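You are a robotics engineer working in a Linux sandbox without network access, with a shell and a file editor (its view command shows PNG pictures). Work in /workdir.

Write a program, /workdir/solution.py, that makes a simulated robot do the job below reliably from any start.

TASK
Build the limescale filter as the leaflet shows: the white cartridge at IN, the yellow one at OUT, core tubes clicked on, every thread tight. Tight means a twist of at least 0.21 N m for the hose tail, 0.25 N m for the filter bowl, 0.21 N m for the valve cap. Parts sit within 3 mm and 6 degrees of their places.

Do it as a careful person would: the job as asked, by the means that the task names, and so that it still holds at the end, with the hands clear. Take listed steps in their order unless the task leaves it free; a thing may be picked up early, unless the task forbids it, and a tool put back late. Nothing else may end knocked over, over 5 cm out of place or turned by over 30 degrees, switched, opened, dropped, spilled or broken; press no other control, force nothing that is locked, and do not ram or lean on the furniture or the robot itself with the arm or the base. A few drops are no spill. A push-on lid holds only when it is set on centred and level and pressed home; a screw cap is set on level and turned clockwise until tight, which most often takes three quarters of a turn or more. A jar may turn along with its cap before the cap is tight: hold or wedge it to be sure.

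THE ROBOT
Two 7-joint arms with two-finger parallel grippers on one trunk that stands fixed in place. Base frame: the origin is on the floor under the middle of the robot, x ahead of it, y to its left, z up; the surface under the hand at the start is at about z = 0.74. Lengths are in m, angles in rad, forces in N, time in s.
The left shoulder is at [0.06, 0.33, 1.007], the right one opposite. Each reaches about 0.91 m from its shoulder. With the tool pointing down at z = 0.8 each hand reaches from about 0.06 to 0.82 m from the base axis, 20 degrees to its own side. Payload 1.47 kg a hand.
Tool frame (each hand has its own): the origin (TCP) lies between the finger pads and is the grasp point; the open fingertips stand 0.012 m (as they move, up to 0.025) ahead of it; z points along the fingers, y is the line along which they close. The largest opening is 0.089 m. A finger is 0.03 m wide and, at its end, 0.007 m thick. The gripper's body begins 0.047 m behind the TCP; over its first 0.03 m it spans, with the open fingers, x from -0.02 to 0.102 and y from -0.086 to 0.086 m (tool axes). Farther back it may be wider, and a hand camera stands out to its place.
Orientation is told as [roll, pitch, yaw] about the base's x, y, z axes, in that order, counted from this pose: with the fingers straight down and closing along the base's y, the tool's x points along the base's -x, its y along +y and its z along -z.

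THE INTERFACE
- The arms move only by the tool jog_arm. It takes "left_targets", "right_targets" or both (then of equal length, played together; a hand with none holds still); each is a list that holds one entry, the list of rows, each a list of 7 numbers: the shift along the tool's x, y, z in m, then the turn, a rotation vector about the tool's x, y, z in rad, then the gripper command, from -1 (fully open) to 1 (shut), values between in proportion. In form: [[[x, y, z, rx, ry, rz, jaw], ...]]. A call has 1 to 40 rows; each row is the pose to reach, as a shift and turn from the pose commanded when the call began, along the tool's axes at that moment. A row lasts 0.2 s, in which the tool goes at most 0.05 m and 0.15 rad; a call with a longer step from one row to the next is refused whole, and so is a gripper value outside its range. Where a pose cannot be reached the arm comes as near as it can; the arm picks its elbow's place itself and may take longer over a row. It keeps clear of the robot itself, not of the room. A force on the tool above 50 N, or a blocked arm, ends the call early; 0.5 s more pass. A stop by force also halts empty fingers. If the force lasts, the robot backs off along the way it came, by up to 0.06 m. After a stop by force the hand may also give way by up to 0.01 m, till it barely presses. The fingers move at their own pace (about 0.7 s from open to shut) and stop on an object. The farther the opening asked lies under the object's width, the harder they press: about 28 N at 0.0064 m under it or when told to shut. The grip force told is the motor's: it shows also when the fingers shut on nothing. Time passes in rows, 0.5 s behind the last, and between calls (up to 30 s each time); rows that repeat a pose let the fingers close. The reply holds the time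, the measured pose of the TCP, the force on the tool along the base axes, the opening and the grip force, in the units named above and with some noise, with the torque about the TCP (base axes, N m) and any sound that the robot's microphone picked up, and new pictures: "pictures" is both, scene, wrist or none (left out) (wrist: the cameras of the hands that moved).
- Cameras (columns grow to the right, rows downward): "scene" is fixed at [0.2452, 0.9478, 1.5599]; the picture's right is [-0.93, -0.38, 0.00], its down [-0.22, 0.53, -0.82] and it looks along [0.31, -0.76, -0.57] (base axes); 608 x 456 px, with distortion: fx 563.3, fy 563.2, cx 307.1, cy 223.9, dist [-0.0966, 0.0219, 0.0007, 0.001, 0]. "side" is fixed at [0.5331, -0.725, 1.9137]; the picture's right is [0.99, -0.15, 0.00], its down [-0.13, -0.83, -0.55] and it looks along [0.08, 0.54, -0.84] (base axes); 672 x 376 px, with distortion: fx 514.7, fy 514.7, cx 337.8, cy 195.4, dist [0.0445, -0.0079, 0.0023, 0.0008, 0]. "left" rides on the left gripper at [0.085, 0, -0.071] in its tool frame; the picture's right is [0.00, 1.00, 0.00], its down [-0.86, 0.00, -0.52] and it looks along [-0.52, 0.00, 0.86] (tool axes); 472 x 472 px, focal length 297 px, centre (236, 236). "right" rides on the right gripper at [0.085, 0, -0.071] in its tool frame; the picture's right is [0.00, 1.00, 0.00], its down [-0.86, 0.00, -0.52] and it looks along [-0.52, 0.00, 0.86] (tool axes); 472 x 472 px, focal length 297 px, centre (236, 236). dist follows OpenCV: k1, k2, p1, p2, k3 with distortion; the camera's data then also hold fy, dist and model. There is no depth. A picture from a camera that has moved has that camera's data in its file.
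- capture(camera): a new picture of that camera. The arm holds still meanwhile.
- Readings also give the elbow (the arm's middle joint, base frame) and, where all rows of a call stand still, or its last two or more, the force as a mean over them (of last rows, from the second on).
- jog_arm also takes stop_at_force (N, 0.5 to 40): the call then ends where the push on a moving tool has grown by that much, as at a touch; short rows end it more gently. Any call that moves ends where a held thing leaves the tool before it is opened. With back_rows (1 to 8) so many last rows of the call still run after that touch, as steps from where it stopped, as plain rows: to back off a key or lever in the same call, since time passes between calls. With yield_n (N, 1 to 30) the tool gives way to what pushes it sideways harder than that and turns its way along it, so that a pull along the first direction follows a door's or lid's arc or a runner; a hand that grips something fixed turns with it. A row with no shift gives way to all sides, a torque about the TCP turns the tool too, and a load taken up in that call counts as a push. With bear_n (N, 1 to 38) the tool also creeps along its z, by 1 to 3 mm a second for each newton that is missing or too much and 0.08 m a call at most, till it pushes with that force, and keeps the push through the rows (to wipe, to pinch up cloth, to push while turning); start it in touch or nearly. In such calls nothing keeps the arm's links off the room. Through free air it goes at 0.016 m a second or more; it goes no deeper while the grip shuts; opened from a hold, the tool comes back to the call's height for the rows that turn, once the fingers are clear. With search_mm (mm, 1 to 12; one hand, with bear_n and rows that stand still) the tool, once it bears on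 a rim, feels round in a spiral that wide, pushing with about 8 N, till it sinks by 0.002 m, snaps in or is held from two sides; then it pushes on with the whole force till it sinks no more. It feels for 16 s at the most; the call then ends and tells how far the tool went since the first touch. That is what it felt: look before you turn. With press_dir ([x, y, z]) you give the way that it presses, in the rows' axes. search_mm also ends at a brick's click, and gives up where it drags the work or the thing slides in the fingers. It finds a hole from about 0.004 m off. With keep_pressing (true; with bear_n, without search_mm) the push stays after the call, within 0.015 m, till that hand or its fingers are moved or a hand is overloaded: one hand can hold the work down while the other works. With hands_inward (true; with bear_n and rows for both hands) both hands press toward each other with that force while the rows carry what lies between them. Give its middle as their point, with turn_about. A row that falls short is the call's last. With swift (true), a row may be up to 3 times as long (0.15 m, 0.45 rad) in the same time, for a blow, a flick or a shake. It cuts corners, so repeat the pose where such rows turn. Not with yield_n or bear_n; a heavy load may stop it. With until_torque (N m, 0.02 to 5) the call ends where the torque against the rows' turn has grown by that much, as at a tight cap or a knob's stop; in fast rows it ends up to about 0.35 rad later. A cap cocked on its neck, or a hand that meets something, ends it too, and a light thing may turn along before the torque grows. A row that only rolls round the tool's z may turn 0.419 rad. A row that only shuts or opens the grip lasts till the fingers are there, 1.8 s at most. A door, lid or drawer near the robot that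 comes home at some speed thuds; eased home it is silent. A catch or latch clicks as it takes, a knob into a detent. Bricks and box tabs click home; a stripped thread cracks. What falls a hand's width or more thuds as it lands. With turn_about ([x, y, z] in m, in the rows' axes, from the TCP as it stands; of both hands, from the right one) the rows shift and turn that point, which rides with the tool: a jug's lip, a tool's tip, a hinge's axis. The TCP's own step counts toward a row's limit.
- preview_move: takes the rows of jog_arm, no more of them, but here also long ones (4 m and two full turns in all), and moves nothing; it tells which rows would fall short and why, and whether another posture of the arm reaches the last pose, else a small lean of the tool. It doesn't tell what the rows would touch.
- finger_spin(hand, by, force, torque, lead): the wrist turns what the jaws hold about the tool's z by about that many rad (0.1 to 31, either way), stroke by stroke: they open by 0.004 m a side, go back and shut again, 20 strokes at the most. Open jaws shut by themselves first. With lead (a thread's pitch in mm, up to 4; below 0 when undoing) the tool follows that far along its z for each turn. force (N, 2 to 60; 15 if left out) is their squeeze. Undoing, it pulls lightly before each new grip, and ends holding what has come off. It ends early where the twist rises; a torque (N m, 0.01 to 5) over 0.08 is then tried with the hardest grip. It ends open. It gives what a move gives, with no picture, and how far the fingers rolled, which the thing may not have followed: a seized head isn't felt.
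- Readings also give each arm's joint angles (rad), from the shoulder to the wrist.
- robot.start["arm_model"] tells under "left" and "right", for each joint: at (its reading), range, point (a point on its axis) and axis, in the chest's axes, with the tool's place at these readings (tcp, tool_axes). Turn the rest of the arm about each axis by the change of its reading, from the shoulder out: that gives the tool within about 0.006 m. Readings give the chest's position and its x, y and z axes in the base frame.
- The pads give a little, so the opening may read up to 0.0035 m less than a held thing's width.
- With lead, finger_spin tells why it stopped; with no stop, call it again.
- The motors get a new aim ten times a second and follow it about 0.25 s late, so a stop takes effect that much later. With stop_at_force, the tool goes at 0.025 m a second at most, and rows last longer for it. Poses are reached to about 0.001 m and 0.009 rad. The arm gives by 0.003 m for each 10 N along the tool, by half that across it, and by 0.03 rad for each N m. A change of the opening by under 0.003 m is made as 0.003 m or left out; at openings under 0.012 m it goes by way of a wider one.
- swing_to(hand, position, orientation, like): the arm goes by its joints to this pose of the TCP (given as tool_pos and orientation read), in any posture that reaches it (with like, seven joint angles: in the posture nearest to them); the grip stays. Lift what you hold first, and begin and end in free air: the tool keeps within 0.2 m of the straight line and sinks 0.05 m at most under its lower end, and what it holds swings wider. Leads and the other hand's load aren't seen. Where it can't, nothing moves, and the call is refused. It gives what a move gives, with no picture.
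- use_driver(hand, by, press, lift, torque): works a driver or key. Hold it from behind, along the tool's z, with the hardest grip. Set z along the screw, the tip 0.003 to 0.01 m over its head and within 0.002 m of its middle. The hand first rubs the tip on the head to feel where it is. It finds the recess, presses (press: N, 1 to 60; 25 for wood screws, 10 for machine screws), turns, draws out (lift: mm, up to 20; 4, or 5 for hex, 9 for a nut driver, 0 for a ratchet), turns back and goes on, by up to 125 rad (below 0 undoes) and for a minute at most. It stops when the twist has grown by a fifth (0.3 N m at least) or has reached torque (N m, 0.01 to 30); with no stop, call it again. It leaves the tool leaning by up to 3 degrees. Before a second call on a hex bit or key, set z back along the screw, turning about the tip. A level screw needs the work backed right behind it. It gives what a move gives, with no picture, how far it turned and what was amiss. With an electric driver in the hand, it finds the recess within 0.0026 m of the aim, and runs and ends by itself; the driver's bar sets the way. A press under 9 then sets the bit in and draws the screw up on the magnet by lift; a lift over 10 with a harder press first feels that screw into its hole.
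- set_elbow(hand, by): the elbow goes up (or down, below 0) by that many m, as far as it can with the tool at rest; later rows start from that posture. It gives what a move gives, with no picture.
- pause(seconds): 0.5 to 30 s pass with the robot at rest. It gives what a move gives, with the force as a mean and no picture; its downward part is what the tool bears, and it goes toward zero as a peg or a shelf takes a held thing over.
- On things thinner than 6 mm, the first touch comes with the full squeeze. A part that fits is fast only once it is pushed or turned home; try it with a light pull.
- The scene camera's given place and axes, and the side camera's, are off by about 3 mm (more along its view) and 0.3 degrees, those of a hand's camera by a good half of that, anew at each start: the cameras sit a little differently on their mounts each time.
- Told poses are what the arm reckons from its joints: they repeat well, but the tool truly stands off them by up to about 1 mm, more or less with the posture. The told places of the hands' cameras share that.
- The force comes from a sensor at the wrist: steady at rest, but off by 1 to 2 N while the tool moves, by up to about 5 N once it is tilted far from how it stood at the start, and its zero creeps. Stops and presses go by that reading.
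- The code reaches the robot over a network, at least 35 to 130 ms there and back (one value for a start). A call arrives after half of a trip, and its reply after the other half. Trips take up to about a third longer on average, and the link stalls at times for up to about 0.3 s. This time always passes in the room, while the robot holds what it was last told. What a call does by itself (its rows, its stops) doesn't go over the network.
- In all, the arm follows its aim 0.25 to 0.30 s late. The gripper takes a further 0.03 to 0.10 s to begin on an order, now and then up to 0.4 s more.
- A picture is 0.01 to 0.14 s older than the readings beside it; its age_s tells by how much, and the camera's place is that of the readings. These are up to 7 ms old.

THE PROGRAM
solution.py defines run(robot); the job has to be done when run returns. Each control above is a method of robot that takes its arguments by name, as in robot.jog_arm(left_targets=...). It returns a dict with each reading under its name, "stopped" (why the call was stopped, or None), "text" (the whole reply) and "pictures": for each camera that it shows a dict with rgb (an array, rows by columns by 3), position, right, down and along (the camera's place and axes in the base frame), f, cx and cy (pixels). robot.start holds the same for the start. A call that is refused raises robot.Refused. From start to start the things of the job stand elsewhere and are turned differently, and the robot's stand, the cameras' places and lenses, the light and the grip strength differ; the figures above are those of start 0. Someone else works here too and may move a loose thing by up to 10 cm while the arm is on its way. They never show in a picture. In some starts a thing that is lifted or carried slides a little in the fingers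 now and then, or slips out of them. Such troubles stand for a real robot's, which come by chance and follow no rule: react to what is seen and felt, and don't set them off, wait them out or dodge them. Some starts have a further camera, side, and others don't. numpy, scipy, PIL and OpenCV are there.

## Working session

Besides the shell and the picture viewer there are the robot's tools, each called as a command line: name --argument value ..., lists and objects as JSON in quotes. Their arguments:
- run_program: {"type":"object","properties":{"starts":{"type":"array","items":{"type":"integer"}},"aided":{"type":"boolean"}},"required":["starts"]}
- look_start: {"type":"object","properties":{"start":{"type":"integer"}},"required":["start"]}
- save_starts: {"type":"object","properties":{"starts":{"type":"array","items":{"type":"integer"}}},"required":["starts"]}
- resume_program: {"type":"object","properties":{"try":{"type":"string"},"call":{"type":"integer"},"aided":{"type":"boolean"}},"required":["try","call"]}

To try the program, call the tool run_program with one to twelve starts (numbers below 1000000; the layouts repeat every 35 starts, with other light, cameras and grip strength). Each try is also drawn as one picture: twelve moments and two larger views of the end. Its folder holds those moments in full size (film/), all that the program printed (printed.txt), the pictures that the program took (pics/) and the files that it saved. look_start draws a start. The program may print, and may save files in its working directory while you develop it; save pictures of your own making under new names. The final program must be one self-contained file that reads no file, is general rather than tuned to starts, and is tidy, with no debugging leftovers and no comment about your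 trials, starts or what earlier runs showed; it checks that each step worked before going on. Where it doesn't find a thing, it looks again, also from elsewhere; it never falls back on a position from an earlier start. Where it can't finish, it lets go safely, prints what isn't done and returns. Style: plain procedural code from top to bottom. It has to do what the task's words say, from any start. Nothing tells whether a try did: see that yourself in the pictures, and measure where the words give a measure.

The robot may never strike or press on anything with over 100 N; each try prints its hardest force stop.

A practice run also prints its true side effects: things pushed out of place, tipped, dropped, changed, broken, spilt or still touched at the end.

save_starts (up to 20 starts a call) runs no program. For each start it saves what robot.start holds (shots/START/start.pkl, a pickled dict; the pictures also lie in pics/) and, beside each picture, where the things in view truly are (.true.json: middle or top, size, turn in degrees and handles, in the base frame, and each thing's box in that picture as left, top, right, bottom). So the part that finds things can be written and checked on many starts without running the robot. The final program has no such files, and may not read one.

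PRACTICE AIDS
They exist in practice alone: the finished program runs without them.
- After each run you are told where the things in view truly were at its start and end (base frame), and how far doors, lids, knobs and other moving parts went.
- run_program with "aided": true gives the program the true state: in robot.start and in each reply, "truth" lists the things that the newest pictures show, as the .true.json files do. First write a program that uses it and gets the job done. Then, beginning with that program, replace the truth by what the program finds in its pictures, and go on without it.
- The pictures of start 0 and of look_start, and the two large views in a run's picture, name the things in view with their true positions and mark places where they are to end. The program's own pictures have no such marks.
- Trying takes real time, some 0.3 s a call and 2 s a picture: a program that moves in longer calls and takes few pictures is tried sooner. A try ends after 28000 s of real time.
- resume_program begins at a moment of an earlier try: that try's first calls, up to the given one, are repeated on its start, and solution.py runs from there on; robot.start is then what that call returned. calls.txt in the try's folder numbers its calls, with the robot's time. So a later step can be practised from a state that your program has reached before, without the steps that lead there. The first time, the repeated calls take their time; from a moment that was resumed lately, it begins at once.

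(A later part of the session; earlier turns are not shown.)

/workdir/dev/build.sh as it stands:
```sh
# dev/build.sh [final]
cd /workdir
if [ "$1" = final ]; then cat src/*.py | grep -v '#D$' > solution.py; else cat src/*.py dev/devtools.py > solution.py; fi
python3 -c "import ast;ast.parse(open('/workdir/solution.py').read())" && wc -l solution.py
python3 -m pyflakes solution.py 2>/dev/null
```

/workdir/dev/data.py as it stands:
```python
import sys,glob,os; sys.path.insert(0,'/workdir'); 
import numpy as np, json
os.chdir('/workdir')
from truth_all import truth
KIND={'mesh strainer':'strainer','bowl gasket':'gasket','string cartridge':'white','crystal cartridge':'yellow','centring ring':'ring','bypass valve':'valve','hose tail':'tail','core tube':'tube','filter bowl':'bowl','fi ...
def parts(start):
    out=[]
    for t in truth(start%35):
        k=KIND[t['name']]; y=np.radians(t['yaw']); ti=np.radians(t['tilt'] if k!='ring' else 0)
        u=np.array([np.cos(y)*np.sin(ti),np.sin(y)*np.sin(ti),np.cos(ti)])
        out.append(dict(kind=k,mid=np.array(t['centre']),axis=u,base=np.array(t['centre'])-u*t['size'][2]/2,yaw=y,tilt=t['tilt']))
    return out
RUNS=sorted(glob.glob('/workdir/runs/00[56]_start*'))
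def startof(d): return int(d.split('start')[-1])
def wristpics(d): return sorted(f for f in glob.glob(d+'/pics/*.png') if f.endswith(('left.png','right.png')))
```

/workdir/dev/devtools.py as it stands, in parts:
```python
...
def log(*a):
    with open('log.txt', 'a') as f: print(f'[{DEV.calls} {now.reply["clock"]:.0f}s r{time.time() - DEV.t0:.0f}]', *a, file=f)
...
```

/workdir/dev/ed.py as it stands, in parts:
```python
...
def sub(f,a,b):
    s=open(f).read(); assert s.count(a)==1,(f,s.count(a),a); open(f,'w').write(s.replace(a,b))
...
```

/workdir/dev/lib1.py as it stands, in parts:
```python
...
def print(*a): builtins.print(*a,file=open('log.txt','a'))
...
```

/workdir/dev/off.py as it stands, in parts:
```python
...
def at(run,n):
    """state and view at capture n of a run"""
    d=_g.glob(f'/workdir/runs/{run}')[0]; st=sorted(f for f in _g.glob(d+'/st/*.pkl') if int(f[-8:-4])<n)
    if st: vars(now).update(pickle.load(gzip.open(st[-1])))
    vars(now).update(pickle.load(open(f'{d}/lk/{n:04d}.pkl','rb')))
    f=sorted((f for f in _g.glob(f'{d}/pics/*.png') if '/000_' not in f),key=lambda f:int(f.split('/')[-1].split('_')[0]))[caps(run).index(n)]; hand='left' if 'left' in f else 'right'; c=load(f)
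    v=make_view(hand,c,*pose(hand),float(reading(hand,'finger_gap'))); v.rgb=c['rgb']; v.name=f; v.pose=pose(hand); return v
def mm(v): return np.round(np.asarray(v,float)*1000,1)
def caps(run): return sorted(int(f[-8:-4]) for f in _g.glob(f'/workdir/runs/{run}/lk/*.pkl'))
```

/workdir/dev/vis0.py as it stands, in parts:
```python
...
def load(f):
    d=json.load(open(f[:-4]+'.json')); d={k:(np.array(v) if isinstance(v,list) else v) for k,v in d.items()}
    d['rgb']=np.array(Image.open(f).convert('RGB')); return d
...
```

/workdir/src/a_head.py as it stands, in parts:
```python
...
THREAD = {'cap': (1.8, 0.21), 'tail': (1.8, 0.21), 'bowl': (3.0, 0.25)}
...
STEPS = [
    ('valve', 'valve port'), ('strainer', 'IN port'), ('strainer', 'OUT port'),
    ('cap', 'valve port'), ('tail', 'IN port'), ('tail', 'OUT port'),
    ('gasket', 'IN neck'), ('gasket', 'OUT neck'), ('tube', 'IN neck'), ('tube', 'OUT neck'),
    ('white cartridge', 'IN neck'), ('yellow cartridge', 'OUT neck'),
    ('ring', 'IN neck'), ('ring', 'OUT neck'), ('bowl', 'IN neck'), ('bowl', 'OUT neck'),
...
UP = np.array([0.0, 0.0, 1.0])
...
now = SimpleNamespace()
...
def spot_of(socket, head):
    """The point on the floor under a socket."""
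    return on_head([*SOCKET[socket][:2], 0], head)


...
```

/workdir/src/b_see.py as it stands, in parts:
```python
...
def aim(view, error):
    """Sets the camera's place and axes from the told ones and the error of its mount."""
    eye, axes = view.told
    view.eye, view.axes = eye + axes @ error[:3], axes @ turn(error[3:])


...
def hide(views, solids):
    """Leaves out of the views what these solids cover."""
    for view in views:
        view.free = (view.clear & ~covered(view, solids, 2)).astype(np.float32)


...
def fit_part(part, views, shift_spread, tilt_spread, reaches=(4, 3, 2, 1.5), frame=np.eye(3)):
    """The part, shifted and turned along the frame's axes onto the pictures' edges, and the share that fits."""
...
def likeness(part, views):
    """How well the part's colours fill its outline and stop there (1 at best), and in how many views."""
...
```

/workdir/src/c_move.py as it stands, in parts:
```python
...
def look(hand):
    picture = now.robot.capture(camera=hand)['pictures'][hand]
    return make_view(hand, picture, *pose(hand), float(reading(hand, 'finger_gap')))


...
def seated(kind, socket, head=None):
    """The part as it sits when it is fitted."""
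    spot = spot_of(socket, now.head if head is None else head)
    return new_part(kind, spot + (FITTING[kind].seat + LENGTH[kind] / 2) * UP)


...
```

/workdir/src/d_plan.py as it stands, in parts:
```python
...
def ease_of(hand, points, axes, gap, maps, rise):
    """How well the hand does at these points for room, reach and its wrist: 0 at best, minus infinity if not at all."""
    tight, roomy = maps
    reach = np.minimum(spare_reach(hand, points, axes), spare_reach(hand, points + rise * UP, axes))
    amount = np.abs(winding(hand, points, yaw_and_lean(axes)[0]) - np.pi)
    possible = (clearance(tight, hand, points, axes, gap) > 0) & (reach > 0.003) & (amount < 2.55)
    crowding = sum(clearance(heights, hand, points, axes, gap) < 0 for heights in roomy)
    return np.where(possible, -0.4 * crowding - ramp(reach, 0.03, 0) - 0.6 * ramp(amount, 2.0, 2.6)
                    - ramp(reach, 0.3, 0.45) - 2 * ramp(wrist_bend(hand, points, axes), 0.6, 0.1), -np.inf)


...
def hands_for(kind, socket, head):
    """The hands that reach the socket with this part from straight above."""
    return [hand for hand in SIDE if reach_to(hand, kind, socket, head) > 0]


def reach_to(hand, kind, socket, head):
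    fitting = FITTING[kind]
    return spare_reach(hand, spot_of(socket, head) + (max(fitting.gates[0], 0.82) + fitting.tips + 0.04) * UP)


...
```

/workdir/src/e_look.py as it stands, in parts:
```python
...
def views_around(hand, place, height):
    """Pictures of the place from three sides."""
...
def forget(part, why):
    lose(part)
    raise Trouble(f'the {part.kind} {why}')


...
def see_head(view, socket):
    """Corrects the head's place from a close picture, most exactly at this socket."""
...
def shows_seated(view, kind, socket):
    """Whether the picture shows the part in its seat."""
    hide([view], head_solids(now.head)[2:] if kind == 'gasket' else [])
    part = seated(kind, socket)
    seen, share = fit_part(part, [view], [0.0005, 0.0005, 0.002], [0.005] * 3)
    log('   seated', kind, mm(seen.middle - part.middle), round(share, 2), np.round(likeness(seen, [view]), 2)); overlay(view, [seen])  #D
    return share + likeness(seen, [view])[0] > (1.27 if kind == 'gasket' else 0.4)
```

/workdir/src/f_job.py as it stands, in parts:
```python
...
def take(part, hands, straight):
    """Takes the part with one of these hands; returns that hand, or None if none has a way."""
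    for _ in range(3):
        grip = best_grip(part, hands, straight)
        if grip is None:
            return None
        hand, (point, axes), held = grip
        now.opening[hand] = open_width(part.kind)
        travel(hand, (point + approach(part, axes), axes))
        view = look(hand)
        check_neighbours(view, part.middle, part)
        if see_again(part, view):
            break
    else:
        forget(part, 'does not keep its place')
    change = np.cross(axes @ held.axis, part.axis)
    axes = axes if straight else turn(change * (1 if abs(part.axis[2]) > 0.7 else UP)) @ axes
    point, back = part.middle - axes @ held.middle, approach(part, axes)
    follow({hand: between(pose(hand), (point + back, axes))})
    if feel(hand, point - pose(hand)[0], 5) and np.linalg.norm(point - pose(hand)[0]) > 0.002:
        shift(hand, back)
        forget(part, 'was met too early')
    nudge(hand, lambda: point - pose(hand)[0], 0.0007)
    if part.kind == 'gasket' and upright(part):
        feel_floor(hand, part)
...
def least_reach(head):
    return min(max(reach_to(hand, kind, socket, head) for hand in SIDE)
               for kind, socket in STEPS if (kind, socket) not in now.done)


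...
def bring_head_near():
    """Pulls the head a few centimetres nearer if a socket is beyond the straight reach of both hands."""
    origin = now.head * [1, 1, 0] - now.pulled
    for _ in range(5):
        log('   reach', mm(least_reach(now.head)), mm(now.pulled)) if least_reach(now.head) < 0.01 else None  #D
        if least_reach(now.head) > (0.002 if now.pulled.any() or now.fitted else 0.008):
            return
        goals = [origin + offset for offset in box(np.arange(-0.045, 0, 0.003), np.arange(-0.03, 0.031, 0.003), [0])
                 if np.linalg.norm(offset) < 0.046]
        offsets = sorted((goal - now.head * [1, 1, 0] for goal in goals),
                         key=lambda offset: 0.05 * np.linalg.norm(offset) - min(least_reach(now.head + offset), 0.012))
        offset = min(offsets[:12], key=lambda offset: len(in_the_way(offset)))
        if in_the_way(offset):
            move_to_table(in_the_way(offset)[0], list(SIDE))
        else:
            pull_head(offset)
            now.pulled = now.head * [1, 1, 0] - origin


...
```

View /workdir/pics/m.png

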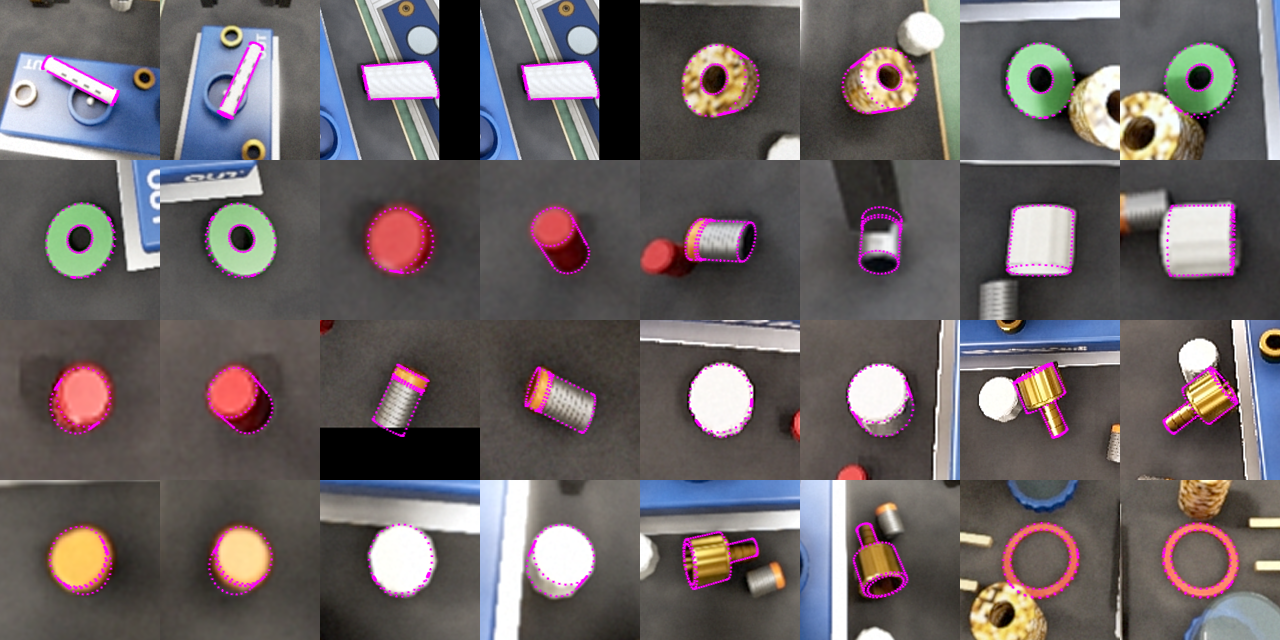

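```bash
cd /workdir && grep -H -E "   reach|pulled" runs/02*/log.txt runs/019*/log.txt runs/018*/log.txt | cut -c1-170 | awk -F: '{c[$1]++; if (c[$1]<=4 || c[$1]%6==0) print}' | head -60; grep -h "   seated" runs/02*/log.txt | sed 's/.*seated //' | python3 -c "
import sys,re,collections
d=collections.defaultdict(list)
for l in sys.stdin:
    m=re.match(r'(.*?) \[(.*?)\] (\S+) \[\s*(\S+)\s+(\S+)\s*\]',l)
    if m: d[m[1]].append((round(float(m[3])+float(m[4]),2),float(m[2].split()[2])))
for k,v in d.items(): print(k,len(v),sorted(v)[:6],'z',min(x[1] for x in v),max(x[1] for x in v))
"
```

```text
runs/021_start59/log.txt:[39 76s r170] pulled left valve port [ 2.27 -0.18 -0.16] [-42.  18.   0.] [-39.1  16.9   0.7] None [ 6.  -2.2  0.1]
runs/022_start59/log.txt:[44 75s r162] pulled left valve port [ 2.27 -0.18 -0.16] [-42.  18.   0.] [-41.2  15.1   0.7] None [ 5.6 -1.8  0.2]
runs/022_start93/log.txt:[45 78s r160] pulled left valve port [ 1.26  0.   -0.  ] [-15.   9.   0.] [-14.6   6.4   0.3] None [ 5.6 -3.1  0.1]
runs/023_start59/log.txt:[44 77s r177] pulled left valve port [ 2.27 -0.18 -0.16] [-42.  18.   0.] [-40.4  14.6   0.7] None [ 6.6 -2.5  0.2]
runs/023_start93/log.txt:[97 170s r308] pulled left valve port [ 1.26  0.   -0.  ] [-15.   6.   0.] [-13.1   4.5   0.3] None [ 3.9 -1.3  0.1]
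runs/024_start102/log.txt:[53 98s r208]    reach 5.3 [0. 0. 0.]
runs/024_start102/log.txt:[62 118s r239] pulled left valve port [ 2.66 -0.04 -0.07] [-6.  3.  0.] [-3.3  2.7  0. ] None [ 4.9 -3.9  0.2]
runs/024_start102/log.txt:[65 120s r245]    reach 9.1 [-2.4  3.6  0. ]
runs/024_start94/log.txt:[155 285s r518]    reach -36.5 [0. 0. 0.]
runs/024_start94/log.txt:[162 300s r553] pulled left valve port [ 2.27 -0.18 -0.16] [-42.  18.   0.] [-41.3  16.4   0.2] None [ 5.4 -2.1 -0.2]
runs/024_start94/log.txt:[165 303s r560]    reach 6.6 [-42.4  15.1   0. ]
runs/024_start94/log.txt:[186 333s r635]    reach 6.7 [-42.4  15.1   0. ]
runs/024_start94/log.txt:[226 397s r750]    reach 7.4 [-42.4  15.1   0. ]
runs/024_start94/log.txt:[448 935s r2005]    reach 6.4 [-42.4  15.1   0. ]
runs/019_start59/log.txt:[51 107s r256] pulled [-42.  18.   0.] [-41.   15.2  -0.2] None [ 6.6 -2.6  0.2]
runs/019_start59/log.txt:[61 118s r292] pulled [-5.2  4.5  0. ] [-4.9  2.4 -0.3] None [ 5.4 -2.6  0.3]
runs/019_start59/log.txt:[71 129s r323] pulled [-0.9 -1.2  0. ] [ 0.  -0.1  0. ] None [1.1 2.2 1.2]
runs/019_start59/log.txt:[81 140s r347] pulled [-0.  -0.7  0. ] [0. 0. 0.] None [-0.5 -0.1  1.1]
runs/019_start93/log.txt:[85 158s r357] pulled [-15.   9.   0.] [-14.    7.7   0. ] None [ 4.2 -3.   0.1]
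runs/018_start144/log.txt:[69 121s] pulled [-27. -15.   0.] [-24.5  -9.6   0.3] None [4.8 4.3 0.2]
gasket 41 [(0.23, 1.2), (0.34, 1.0), (0.46, 1.5), (0.51, -0.3), (0.54, 1.2), (0.76, 1.0)] z -2.2 3.2
cap 6 [(1.35, -0.3), (1.38, -0.7), (1.38, -0.0), (1.44, -0.7), (1.49, -1.3), (1.53, -0.5)] z -1.3 -0.0
tail 10 [(1.1, -1.7), (1.26, 0.1), (1.29, 0.4), (1.3, 0.2), (1.32, -0.5), (1.36, -1.2)] z -1.7 0.4
tube 10 [(1.3, -0.6), (1.39, -0.0), (1.41, -1.3), (1.44, -0.3), (1.53, -0.1), (1.54, -1.3)] z -1.3 -0.0
white cartridge 5 [(1.2, -1.2), (1.25, 1.1), (1.28, 0.3), (1.33, 0.4), (1.45, 1.9)] z -1.2 1.9
yellow cartridge 5 [(0.83, -0.6), (1.14, -0.4), (1.32, -1.1), (1.36, 0.4), (1.38, 0.8)] z -1.1 0.8
ring 10 [(1.13, -1.0), (1.31, -0.7), (1.42, -0.4), (1.43, -2.2), (1.49, -1.3), (1.49, -0.4)] z -2.2 0.1
bowl 7 [(0.33, -0.9), (0.51, 0.1), (0.66, -3.2), (0.7, -3.4), (0.72, -4.5), (0.72, 0.7)] z -4.5 0.7
valve 4 [(1.07, -1.6), (1.17, -1.8), (1.21, -1.4), (1.24, -1.3)] z -1.8 -1.3
strainer 8 [(0.98, -0.2), (0.99, -1.1), (1.02, -1.6), (1.04, -1.1), (1.11, -1.3), (1.14, -2.1)] z -2.1 -0.2
```

```bash
cd /workdir && cat dev/ed.py dev/off.py; ls shots | head -50 | tr '\n' ' '
```

```text
import os; os.chdir('/workdir')
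A,B,C,D,E,F=['src/'+f for f in ('a_head.py','b_see.py','c_move.py','d_plan.py','e_look.py','f_job.py')]
def sub(f,a,b):
    s=open(f).read(); assert s.count(a)==1,(f,s.count(a),a); open(f,'w').write(s.replace(a,b))
def put(f,name,text):
    """replace the top-level function `name`"""
    import re
    s=open(f).read(); m=re.search(r'^def '+name+r'\(.*?(?=\n\n\n|\Z)',s,re.S|re.M); assert m,name
    tail='\n' if m.end()==len(s) else ''
    open(f,'w').write(s[:m.start()]+text.strip('\n')+tail+s[m.end():])
import sys,time; sys.path.insert(0,'/workdir/dev')
from data import *; from vis0 import load; from PIL import Image
import glob as _g
SRC=''.join(l if not l.rstrip().endswith('#D') or 'now.candidates' in l or 'part.merit =' in l or 'now.ends' in l else '\n' for f in sorted(_g.glob('/workdir/src/*.py')) for l in open(f))
exec(compile(SRC,'sol','exec'))
CT=np.array([0.085,0,-0.071]); CA=np.array([[0,1,0],[-0.857,0,-0.515],[-0.515,0,0.857]]).T
def reset():
    now.mount_error={h:np.zeros(6) for h in SIDE}; now.balance={h:np.ones(3,np.float32) for h in SIDE}
def oview(f,gap=0.089):
    c=load(f); A=np.column_stack([c['right'],c['down'],c['along']]); R=A@CA.T
    v=make_view('left' if 'left' in f else 'right',c,c['position']-R@CT,R,gap); v.name=f; v.rgb=c['rgb']; return v
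COL=dict(table=(0,70,0),mat=(50,50,50),grey=(130,130,130),white=(255,255,255),glass=(0,200,220),red=(255,0,0),warm=(255,170,0),green=(0,255,0),blue=(0,0,255))
def paint(v):
    o=np.zeros((472,472,3),np.float32)
    for k,c in COL.items(): o=o*(1-v.tint[k][...,None])+v.tint[k][...,None]*np.array(c)
    o[v.free==0]=o[v.free==0]*0.5+np.array([100,0,100])
    return np.clip(o,0,255).astype(np.uint8)
def sheet(ims,cols,scale=1,out='/workdir/pics/m.png'):
    ims=list(ims)
    while len(ims)%cols: ims.append(ims[0]*0)
    M=np.vstack([np.hstack(ims[i:i+cols]) for i in range(0,len(ims),cols)]); Image.fromarray(M).resize((int(M.shape[1]*scale),int(M.shape[0]*scale)),Image.LANCZOS).save(out)
NM={'white':'white cartridge','yellow':'yellow cartridge'}
def crop(v,parts,size=150,tint=False,pad=1.5):
    p=parts[0]; uv=project(v,rims(p)).reshape(-1,2); m=(uv.min(0)+uv.max(0))/2; h=(uv.max(0)-uv.min(0)).max()/2*pad+4; z=size/2/h
    M=np.array([[-z,0,size/2+z*m[0]],[0,-z,size/2+z*m[1]]])
    im=cv2.warpAffine(paint(v) if tint else (255*(v.rgb/255.)**0.75).astype(np.uint8),M,(size,size),flags=cv2.INTER_CUBIC)
    for p,col in zip(parts,[(255,0,255),(0,255,255),(255,255,0)]):
        q,_,w=part_outline(p,v)
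        for a in q[w>0]@M[:,:2].T+M[:,2]: cv2.circle(im,tuple((a*16).round().astype(int)),9,col,-1,cv2.LINE_AA,4)
    return im
def best_views(p,V,n):
    W=[v for v in V if likeness(p,[v])[1]>0.5]; W.sort(key=lambda v:np.linalg.norm(v.eye-p.middle)); return (W+V)[:n]
def setup(s):
    d=[d for d in RUNS if startof(d)==s][0]; reset(); V=[oview(f) for f in wristpics(d)]; S=V[:10]
    head=search_head(S)
    for h in SIDE: now.head,_=fit_mount(head,[v for v in V if v.hand==h])
    now.candidates=[]; map_ground(S,[]); hide(V,head_solids(now.head))
    return V,S,[new_part(NM.get(t['kind'],t['kind']),t['mid'],t['axis']) for t in parts(s) if t['kind']!='head']
import pickle,gzip
def at(run,n):
    """state and view at capture n of a run"""
    d=_g.glob(f'/workdir/runs/{run}')[0]; st=sorted(f for f in _g.glob(d+'/st/*.pkl') if int(f[-8:-4])<n)
    if st: vars(now).update(pickle.load(gzip.open(st[-1])))
    vars(now).update(pickle.load(open(f'{d}/lk/{n:04d}.pkl','rb')))
    f=sorted((f for f in _g.glob(f'{d}/pics/*.png') if '/000_' not in f),key=lambda f:int(f.split('/')[-1].split('_')[0]))[caps(run).index(n)]; hand='left' if 'left' in f else 'right'; c=load(f)
    v=make_view(hand,c,*pose(hand),float(reading(hand,'finger_gap'))); v.rgb=c['rgb']; v.name=f; v.pose=pose(hand); return v
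def mm(v): return np.round(np.asarray(v,float)*1000,1)
def caps(run): return sorted(int(f[-8:-4]) for f in _g.glob(f'/workdir/runs/{run}/lk/*.pkl'))
0 1 10 11 12 13 14 15 16 17 18 19 2 20 21 22 23 24 25 26 27 28 29 3 30 31 32 33 34 4 5 6 7 8 9 
```

```bash
cd /workdir/dev && cat > t29.py <<'EOF'
from off import *
import re,glob,collections
neg=collections.defaultdict(list)
def val(v,kind,socket):
    hide([v],[]); part=seated(kind,socket); seen,share=fit_part(part,[v],[0.0005,0.0005,0.002],[0.005]*3); l=likeness(seen,[v]); return round(share+l[0],2),round(l[1],2),float(mm(seen.middle-part.middle)[2])
NEXT={'gasket':['tube'],'tube':['white cartridge','yellow cartridge'],'white cartridge':['ring'],'yellow cartridge':['ring']}
for d in sorted(glob.glob('/workdir/runs/02[34]_*')):
    run=d.split('/')[-1]; socket=None
    for n in caps(run)[8:14]:
        v=at(run,n); st=sorted(glob.glob(d+'/st/*.pkl'))[1]; S=pickle.load(gzip.open(st)); now.head=S['head']; aim(v,S['mount_error'][v.hand])
        for k,s in STEPS[:3]:
            r=val(v,k,s)
            if r[1]>0.8: neg[k].append(r[0])
    for l in open(d+'/log.txt'):
        m=re.search(r'===== fit (.*) (\S+ \S+)$',l.strip())
        if m: socket=m[2]
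        m=re.search(r'\[(\d+) .* seated (.*?) \[',l)
        if m and m[2] in NEXT:
            v=at(run,int(m[1]))
            for k in NEXT[m[2]]: neg[k].append(val(v,k,socket)[0])
for k,v in neg.items(): print(k,len(v),sorted(v)[::-1][:10])
EOF
python3 t29.py
```

```text
valve 46 [1.0, 0.92, 0.86, 0.85, 0.76, 0.66, 0.63, 0.58, 0.57, 0.53]
strainer 71 [0.87, 0.79, 0.77, 0.76, 0.76, 0.69, 0.64, 0.63, 0.62, 0.62]
tube 13 [0.15, 0.12, 0.11, 0.11, 0.1, 0.08, 0.08, 0.08, 0.07, 0.05]
white cartridge 10 [0.59, 0.55, 0.55, 0.54, 0.52, 0.52, 0.52, 0.49, 0.48, 0.41]
yellow cartridge 10 [0.35, 0.34, 0.33, 0.33, 0.32, 0.32, 0.29, 0.28, 0.23, 0.17]
ring 10 [0.35, 0.33, 0.32, 0.31, 0.27, 0.26, 0.26, 0.23, 0.21, 0.18]
```

```bash
cd /workdir/dev && cat > e45.py <<'EOF'
from ed import *
sub(E,"> (1.27 if kind == 'gasket' else 0.4)","> (1.27 if kind == 'gasket' else 0.7)")
sub(F,'''    view = look(hand)
    see_head(view, socket)
    shows_seated(view, kind, socket)
''','''    view = look(hand)
    see_head(view, socket)
    if kind in THREAD or shows_seated(view, kind, socket):
        return
    if not any(shows_seated(view, kind, socket) for view in views_around(hand, spot_of(socket, now.head), 0.97)):
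        now.fitted.remove((kind, socket))
        forget(seated(kind, socket), f'is not to be seen at the {socket}')
''')
sub(D,"(reach > 0.003)","(reach > 0.001)")
sub(D,"reach_to(hand, kind, socket, head) > 0]","reach_to(hand, kind, socket, head) > 0.001]")
sub(D,"fitting.tips + 0.04) * UP","fitting.tips + 0.044) * UP")
sub(F,"(0.002 if now.pulled.any() or now.fitted else 0.008)","(0.001 if now.pulled.any() or now.fitted else 0.007)")
sub(F,"min(least_reach(now.head + offset), 0.012)","min(least_reach(now.head + offset), 0.011)")
EOF
python3 e45.py && cd .. && sh dev/build.sh && echo '{"troubles":12,"real":1500,"drops":4,"regrip":true}' > dev/options.json
```

```text
2135 solution.py
```

run_program --starts '[177,178,179,181,182,183,184,185]' --aided true

```text
start 177: the program ran to its end; ended at 228 s after 143 calls; force stops 0; side effects: none; picture: runs/026_start177/film.png
truly, at the start (base frame, m): filter head middle [0.651, -0.018, 0.772], turned -90.0 degrees; mesh strainer middle [0.519, 0.079, 0.758], turned 77.0 degrees; bowl gasket middle [0.64, 0.282, 0.757], turned -90.0 degrees; string cartridge middle [0.633, -0.25, 0.779], turned 141.0 degrees; centring ring middle [0.558, 0.254, 0.753], turned 170.0 degrees; mesh strainer middle [0.407, 0.017, 0.751], turned 126.0 degrees; bowl gasket middle [0.64, -0.318, 0.757], turned -90.0 degrees; crystal cartridge middle [0.63, 0.192, 0.779], turned -90.0 degrees; centring ring middle [0.502, -0.306, 0.753], turned 153.0 degrees; bypass valve middle [0.427, -0.025, 0.752], turned -127.0 degrees; hose tail middle [0.54, 0.122, 0.771], turned -90.0 degrees; core tube middle [0.555, 0.197, 0.784], turned -90.0 degrees; filter bowl middle [0.715, 0.217, 0.786], turned -90.0 degrees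; hose tail middle [0.491, -0.24, 0.763], turned -145.0 degrees; core tube middle [0.555, -0.233, 0.784], turned -90.0 degrees; filter bowl middle [0.778, -0.284, 0.771], turned 45.0 degrees
truly, at the end (base frame, m): filter head middle [0.651, -0.018, 0.772], turned -90.0 degrees; mesh strainer middle [0.743, 0.189, 0.755], turned 96.0 degrees; bowl gasket middle [0.656, 0.033, 0.794], turned -108.0 degrees; string cartridge middle [0.632, -0.253, 0.779], turned 141.0 degrees; centring ring middle [0.558, 0.254, 0.753], turned 170.0 degrees; mesh strainer middle [0.407, 0.017, 0.751], turned 126.0 degrees; bowl gasket middle [0.64, -0.318, 0.757], turned -90.0 degrees; crystal cartridge middle [0.63, 0.192, 0.779], turned -90.0 degrees; centring ring middle [0.502, -0.306, 0.753], turned 153.0 degrees; bypass valve middle [0.427, -0.025, 0.752], turned -127.0 degrees; hose tail middle [0.54, 0.122, 0.771], turned -90.0 degrees; core tube middle [0.555, 0.197, 0.784], turned -90.0 degrees; filter bowl middle [0.715, 0.217, 0.786], turned -90.0 degrees; hose tail middle [0.627, -0.216, 0.762], turned 57.0 degrees; core tube middle [0.656, -0.031, 0.798], turned -46.0 degrees; filter bowl middle [0.78, -0.285, 0.771], turned 13.0 degrees

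start 178: the program ran to its end; ended at 216 s after 127 calls; force stops 0; side effects: scale bowl1 on the floor; picture: runs/026_start178/film.png
truly, at the start (base frame, m): filter head middle [0.651, -0.018, 0.772], turned -90.0 degrees; mesh strainer middle [0.531, -0.006, 0.758], turned 91.0 degrees; bowl gasket middle [0.64, 0.282, 0.757], turned -90.0 degrees; string cartridge middle [0.612, -0.242, 0.779], turned -178.0 degrees; centring ring middle [0.476, 0.278, 0.751], turned 118.0 degrees; mesh strainer middle [0.541, 0.093, 0.758], turned 4.0 degrees; bowl gasket middle [0.64, -0.318, 0.757], turned -90.0 degrees; crystal cartridge middle [0.634, 0.169, 0.779], turned -113.0 degrees; centring ring middle [0.434, -0.326, 0.746], turned -35.0 degrees; bypass valve middle [0.495, 0.042, 0.759], turned -23.0 degrees; hose tail middle [0.497, 0.081, 0.762], turned -12.0 degrees; core tube middle [0.555, 0.197, 0.784], turned -90.0 degrees; filter bowl middle [0.715, 0.217, 0.786], turned -90.0 degrees; hose tail middle [0.519, -0.132, 0.763], turned 25.0 degrees; core tube middle [0.555, -0.233, 0.784], turned -90.0 degrees; filter bowl middle [0.776, -0.243, 0.771], turned 49.0 degrees
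truly, at the end (base frame, m): filter head middle [0.651, -0.018, 0.772], turned -90.0 degrees; mesh strainer middle [0.527, -0.006, 0.758], turned 87.0 degrees; bowl gasket middle [0.64, 0.282, 0.757], turned -90.0 degrees; string cartridge middle [0.652, 0.022, 0.821], turned -168.0 degrees; centring ring middle [0.476, 0.278, 0.751], turned 118.0 degrees; mesh strainer middle [0.541, 0.093, 0.758], turned 4.0 degrees; bowl gasket middle [0.633, -0.039, 0.797], turned -67.0 degrees; crystal cartridge middle [0.571, 0.076, 0.765], turned 158.0 degrees; centring ring middle [0.434, -0.326, 0.746], turned -35.0 degrees; bypass valve middle [0.495, 0.042, 0.759], turned -23.0 degrees; hose tail middle [0.497, 0.08, 0.762], turned -26.0 degrees; core tube middle [0.555, 0.197, 0.784], turned -90.0 degrees; filter bowl middle [0.715, 0.217, 0.786], turned -90.0 degrees; hose tail middle [0.518, -0.131, 0.763], turned 115.0 degrees; core tube middle [0.539, 0.016, 0.754], turned 7.0 degrees; filter bowl middle [1.192, -1.757, 0.027], turned -107.0 degrees

start 179: the program ran to its end; ended at 353 s after 199 calls; force stops 0; side effects: none; picture: runs/026_start179/film.png
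truly, at the start (base frame, m): filter head middle [0.701, 0.032, 0.772], turned -90.0 degrees; mesh strainer middle [0.496, 0.102, 0.751], turned -73.0 degrees; bowl gasket middle [0.69, 0.332, 0.757], turned -90.0 degrees; string cartridge middle [0.657, -0.183, 0.779], turned -124.0 degrees; centring ring middle [0.526, 0.3, 0.751], turned 143.0 degrees; mesh strainer middle [0.428, 0.053, 0.751], turned 41.0 degrees; bowl gasket middle [0.69, -0.268, 0.757], turned -90.0 degrees; crystal cartridge middle [0.703, 0.267, 0.779], turned 71.0 degrees; centring ring middle [0.546, -0.294, 0.753], turned 81.0 degrees; bypass valve middle [0.521, -0.056, 0.746], turned -87.0 degrees; hose tail middle [0.591, 0.108, 0.763], turned 14.0 degrees; core tube middle [0.605, 0.247, 0.784], turned -90.0 degrees; filter bowl middle [0.765, 0.267, 0.786], turned -90.0 degrees; hose tail middle [0.529, -0.102, 0.755], turned -100.0 degrees; core tube middle [0.605, -0.183, 0.784], turned -90.0 degrees; filter bowl middle [0.796, -0.217, 0.773], turned -99.0 degrees
truly, at the end (base frame, m): filter head middle [0.701, 0.032, 0.772], turned -90.0 degrees; mesh strainer middle [0.681, 0.192, 0.755], turned 165.0 degrees; bowl gasket middle [0.69, 0.332, 0.757], turned -90.0 degrees; string cartridge middle [0.657, -0.183, 0.779], turned -124.0 degrees; centring ring middle [0.525, 0.3, 0.751], turned 144.0 degrees; mesh strainer middle [0.428, 0.053, 0.751], turned 41.0 degrees; bowl gasket middle [0.69, -0.268, 0.757], turned -90.0 degrees; crystal cartridge middle [0.627, 0.272, 0.765], turned 154.0 degrees; centring ring middle [0.621, 0.082, 0.766], turned 73.0 degrees; bypass valve middle [0.521, -0.056, 0.746], turned -87.0 degrees; hose tail middle [0.591, 0.108, 0.762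], turned 14.0 degrees; core tube middle [0.55, 0.227, 0.754], turned 92.0 degrees; filter bowl middle [0.786, 0.073, 0.775], turned 106.0 degrees; hose tail middle [0.529, -0.102, 0.755], turned -100.0 degrees; core tube middle [0.605, -0.183, 0.784], turned -90.0 degrees; filter bowl middle [0.796, -0.217, 0.773], turned -99.0 degrees

start 181: the program ran to its end; ended at 253 s after 154 calls; force stops 0; side effects: none; picture: runs/026_start181/film.png
truly, at the start (base frame, m): filter head middle [0.651, 0.132, 0.772], turned -90.0 degrees; mesh strainer middle [0.416, 0.052, 0.751], turned -44.0 degrees; bowl gasket middle [0.64, 0.432, 0.757], turned -90.0 degrees; string cartridge middle [0.63, -0.078, 0.779], turned -90.0 degrees; centring ring middle [0.483, 0.406, 0.753], turned 0.0 degrees; mesh strainer middle [0.517, 0.023, 0.758], turned 92.0 degrees; bowl gasket middle [0.64, -0.168, 0.757], turned -90.0 degrees; crystal cartridge middle [0.645, 0.327, 0.779], turned -137.0 degrees; centring ring middle [0.506, -0.217, 0.753], turned 92.0 degrees; bypass valve middle [0.494, 0.121, 0.759], turned -109.0 degrees; hose tail middle [0.45, 0.123, 0.756], turned 79.0 degrees; core tube middle [0.555, 0.347, 0.784], turned -90.0 degrees; filter bowl middle [0.715, 0.367, 0.786], turned -90.0 degrees; hose tail middle [0.514, -0.094, 0.763], turned -57.0 degrees; core tube middle [0.555, -0.083, 0.784], turned -90.0 degrees; filter bowl middle [0.719, -0.118, 0.774], turned -169.0 degrees
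truly, at the end (base frame, m): filter head middle [0.651, 0.132, 0.772], turned -90.0 degrees; mesh strainer middle [0.416, 0.052, 0.751], turned -44.0 degrees; bowl gasket middle [0.663, 0.133, 0.783], turned -105.0 degrees; string cartridge middle [0.564, -0.019, 0.779], turned -93.0 degrees; centring ring middle [0.483, 0.406, 0.752], turned 0.0 degrees; mesh strainer middle [0.517, 0.023, 0.758], turned 92.0 degrees; bowl gasket middle [0.64, -0.168, 0.757], turned -90.0 degrees; crystal cartridge middle [0.722, 0.146, 0.765], turned -3.0 degrees; centring ring middle [0.506, -0.217, 0.753], turned 92.0 degrees; bypass valve middle [0.494, 0.121, 0.759], turned -109.0 degrees; hose tail middle [0.747, 0.095, 0.762], turned 92.0 degrees; core tube middle [0.555, 0.347, 0.784], turned -90.0 degrees; filter bowl middle [0.715, 0.367, 0.786], turned -90.0 degrees; hose tail middle [0.515, -0.094, 0.763], turned 27.0 degrees; core tube middle [0.268, 0.417, 0.747], turned -37.0 degrees; filter bowl middle [0.719, -0.116, 0.774], turned 121.0 degrees

start 182: the program ran to its end; ended at 274 s after 152 calls; force stops 0; side effects: scale bowl0 is still touched; picture: runs/026_start182/film.png
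truly, at the start (base frame, m): filter head middle [0.651, 0.032, 0.772], turned -90.0 degrees; mesh strainer middle [0.547, 0.175, 0.758], turned -113.0 degrees; bowl gasket middle [0.64, 0.332, 0.757], turned -90.0 degrees; string cartridge middle [0.63, -0.178, 0.779], turned -90.0 degrees; centring ring middle [0.55, 0.303, 0.753], turned 77.0 degrees; mesh strainer middle [0.504, -0.005, 0.758], turned -118.0 degrees; bowl gasket middle [0.64, -0.268, 0.757], turned -90.0 degrees; crystal cartridge middle [0.63, 0.242, 0.779], turned -90.0 degrees; centring ring middle [0.551, -0.341, 0.75], turned 124.0 degrees; bypass valve middle [0.547, 0.142, 0.759], turned -148.0 degrees; hose tail middle [0.502, 0.145, 0.763], turned 7.0 degrees; core tube middle [0.555, 0.247, 0.784], turned -90.0 degrees; filter bowl middle [0.715, 0.267, 0.786], turned -90.0 degrees; hose tail middle [0.506, -0.202, 0.763], turned -127.0 degrees; core tube middle [0.555, -0.183, 0.784], turned -90.0 degrees; filter bowl middle [0.719, -0.326, 0.772], turned -8.0 degrees
truly, at the end (base frame, m): filter head middle [0.651, 0.032, 0.772], turned -90.0 degrees; mesh strainer middle [0.547, 0.175, 0.758], turned -113.0 degrees; bowl gasket middle [0.64, 0.332, 0.757], turned -90.0 degrees; string cartridge middle [0.729, -0.05, 0.765], turned 42.0 degrees; centring ring middle [0.659, 0.076, 0.803], turned 53.0 degrees; mesh strainer middle [0.504, -0.005, 0.758], turned -118.0 degrees; bowl gasket middle [0.64, -0.268, 0.757], turned -90.0 degrees; crystal cartridge middle [0.748, -0.022, 0.764], turned 50.0 degrees; centring ring middle [0.551, -0.341, 0.75], turned 124.0 degrees; bypass valve middle [0.547, 0.142, 0.759], turned -148.0 degrees; hose tail middle [0.502, 0.145,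 0.763], turned 7.0 degrees; core tube middle [0.555, 0.247, 0.784], turned -90.0 degrees; filter bowl middle [0.18, -0.149, 0.757], turned -177.0 degrees; hose tail middle [0.506, -0.202, 0.763], turned -127.0 degrees; core tube middle [0.555, -0.183, 0.784], turned -90.0 degrees; filter bowl middle [0.719, -0.326, 0.772], turned -8.0 degrees

start 183: the program ran to its end; ended at 182 s after 115 calls; force stops 0; side effects: none; picture: runs/026_start183/film.png
truly, at the start (base frame, m): filter head middle [0.701, 0.082, 0.772], turned -90.0 degrees; mesh strainer middle [0.541, 0.104, 0.758], turned -29.0 degrees; bowl gasket middle [0.69, 0.382, 0.757], turned -90.0 degrees; string cartridge middle [0.693, -0.144, 0.779], turned -18.0 degrees; centring ring middle [0.49, 0.358, 0.746], turned -111.0 degrees; mesh strainer middle [0.541, 0.171, 0.758], turned -80.0 degrees; bowl gasket middle [0.69, -0.218, 0.757], turned -90.0 degrees; crystal cartridge middle [0.694, 0.288, 0.779], turned 147.0 degrees; centring ring middle [0.545, -0.226, 0.753], turned 135.0 degrees; bypass valve middle [0.489, 0.202, 0.752], turned 176.0 degrees; hose tail middle [0.59, 0.222, 0.771], turned -90.0 degrees; core tube middle [0.605, 0.297, 0.784], turned -90.0 degrees; filter bowl middle [0.775, 0.299, 0.774], turned 133.0 degrees; hose tail middle [0.562, -0.047, 0.763], turned -39.0 degrees; core tube middle [0.605, -0.133, 0.784], turned -90.0 degrees; filter bowl middle [0.798, -0.151, 0.774], turned 73.0 degrees
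truly, at the end (base frame, m): filter head middle [0.701, 0.082, 0.772], turned -90.0 degrees; mesh strainer middle [0.541, 0.104, 0.758], turned -29.0 degrees; bowl gasket middle [0.69, 0.382, 0.757], turned -90.0 degrees; string cartridge middle [0.696, -0.146, 0.779], turned -17.0 degrees; centring ring middle [0.49, 0.358, 0.746], turned -111.0 degrees; mesh strainer middle [0.609, 0.183, 0.758], turned -90.0 degrees; bowl gasket middle [0.69, -0.218, 0.757], turned -90.0 degrees; crystal cartridge middle [0.694, 0.288, 0.779], turned 147.0 degrees; centring ring middle [0.545, -0.226, 0.753], turned 135.0 degrees; bypass valve middle [0.568, 0.149, 0.753], turned -122.0 degrees; hose tail middle [0.59, 0.222, 0.771], turned -90.0 degrees; core tube middle [0.605, 0.297, 0.784], turned -90.0 degrees; filter bowl middle [0.786, 0.309, 0.774], turned 47.0 degrees; hose tail middle [0.672, -0.124, 0.761], turned 107.0 degrees; core tube middle [0.605, -0.133, 0.784], turned -90.0 degrees; filter bowl middle [0.8, -0.152, 0.774], turned 1.0 degrees

start 184: the program ran to its end; ended at 225 s after 131 calls; force stops 0; side effects: none; picture: runs/026_start184/film.png
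truly, at the start (base frame, m): filter head middle [0.651, 0.032, 0.772], turned -90.0 degrees; mesh strainer middle [0.528, 0.133, 0.758], turned 127.0 degrees; bowl gasket middle [0.64, 0.332, 0.757], turned -90.0 degrees; string cartridge middle [0.63, -0.178, 0.779], turned -90.0 degrees; centring ring middle [0.506, 0.334, 0.753], turned 167.0 degrees; mesh strainer middle [0.415, 0.036, 0.751], turned 80.0 degrees; bowl gasket middle [0.64, -0.268, 0.757], turned -90.0 degrees; crystal cartridge middle [0.649, 0.242, 0.779], turned -3.0 degrees; centring ring middle [0.55, -0.382, 0.746], turned -36.0 degrees; bypass valve middle [0.434, 0.158, 0.752], turned -1.0 degrees; hose tail middle [0.475, -0.014, 0.756], turned 17.0 degrees; core tube middle [0.555, 0.247, 0.784], turned -90.0 degrees; filter bowl middle [0.726, 0.255, 0.774], turned -77.0 degrees; hose tail middle [0.507, -0.169, 0.763], turned 42.0 degrees; core tube middle [0.555, -0.183, 0.784], turned -90.0 degrees; filter bowl middle [0.688, -0.196, 0.774], turned -94.0 degrees
truly, at the end (base frame, m): filter head middle [0.651, 0.032, 0.772], turned -90.0 degrees; mesh strainer middle [0.528, 0.133, 0.758], turned 127.0 degrees; bowl gasket middle [0.652, 0.076, 0.796], turned -114.0 degrees; string cartridge middle [0.63, -0.178, 0.779], turned -90.0 degrees; centring ring middle [0.506, 0.334, 0.753], turned 167.0 degrees; mesh strainer middle [0.415, 0.036, 0.751], turned 80.0 degrees; bowl gasket middle [0.64, -0.268, 0.757], turned -90.0 degrees; crystal cartridge middle [0.649, 0.242, 0.779], turned -3.0 degrees; centring ring middle [0.55, -0.382, 0.746], turned -36.0 degrees; bypass valve middle [0.434, 0.158, 0.752], turned -1.0 degrees; hose tail middle [0.646, -0.056, 0.795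], turned 73.0 degrees; core tube middle [0.529, 0.002, 0.754], turned -86.0 degrees; filter bowl middle [0.711, 0.252, 0.774], turned -164.0 degrees; hose tail middle [0.508, -0.17, 0.763], turned -47.0 degrees; core tube middle [0.555, -0.183, 0.784], turned -90.0 degrees; filter bowl middle [0.686, -0.196, 0.774], turned -165.0 degrees

start 185: the program ran to its end; ended at 289 s after 151 calls; force stops 0; side effects: scale bowl1 on the floor; picture: runs/026_start185/film.png
truly, at the start (base frame, m): filter head middle [0.651, 0.082, 0.772], turned -90.0 degrees; mesh strainer middle [0.492, -0.011, 0.758], turned 138.0 degrees; bowl gasket middle [0.64, 0.382, 0.757], turned -90.0 degrees; string cartridge middle [0.727, -0.145, 0.779], turned 1.0 degrees; centring ring middle [0.476, 0.38, 0.751], turned 81.0 degrees; mesh strainer middle [0.466, 0.143, 0.748], turned -90.0 degrees; bowl gasket middle [0.64, -0.218, 0.757], turned -90.0 degrees; crystal cartridge middle [0.636, 0.307, 0.779], turned 42.0 degrees; centring ring middle [0.471, -0.26, 0.75], turned -46.0 degrees; bypass valve middle [0.415, 0.097, 0.752], turned 86.0 degrees; hose tail middle [0.536, 0.101, 0.763], turned 175.0 degrees; core tube middle [0.555, 0.297, 0.784], turned -90.0 degrees; filter bowl middle [0.715, 0.317, 0.786], turned -90.0 degrees; hose tail middle [0.441, -0.06, 0.755], turned 171.0 degrees; core tube middle [0.555, -0.133, 0.784], turned -90.0 degrees; filter bowl middle [0.774, -0.229, 0.772], turned 18.0 degrees
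truly, at the end (base frame, m): filter head middle [0.651, 0.082, 0.772], turned -90.0 degrees; mesh strainer middle [0.492, -0.011, 0.758], turned 138.0 degrees; bowl gasket middle [0.64, 0.382, 0.757], turned -90.0 degrees; string cartridge middle [0.778, 0.089, 0.759], turned 179.0 degrees; centring ring middle [0.476, 0.38, 0.751], turned 81.0 degrees; mesh strainer middle [0.466, 0.143, 0.748], turned -90.0 degrees; bowl gasket middle [0.64, -0.218, 0.757], turned -90.0 degrees; crystal cartridge middle [0.647, 0.082, 0.806], turned 13.0 degrees; centring ring middle [0.471, -0.26, 0.75], turned -46.0 degrees; bypass valve middle [0.415, 0.097, 0.752], turned 86.0 degrees; hose tail middle [0.536, 0.107, 0.763], turned 97.0 degrees; core tube middle [0.533, 0.169, 0.754], turned -109.0 degrees; filter bowl middle [0.733, 0.055, 0.786], turned -113.0 degrees; hose tail middle [0.441, -0.06, 0.755], turned 171.0 degrees; core tube middle [0.555, -0.133, 0.784], turned -90.0 degrees; filter bowl middle [1.15, 0.262, 0.027], turned 136.0 degrees
```

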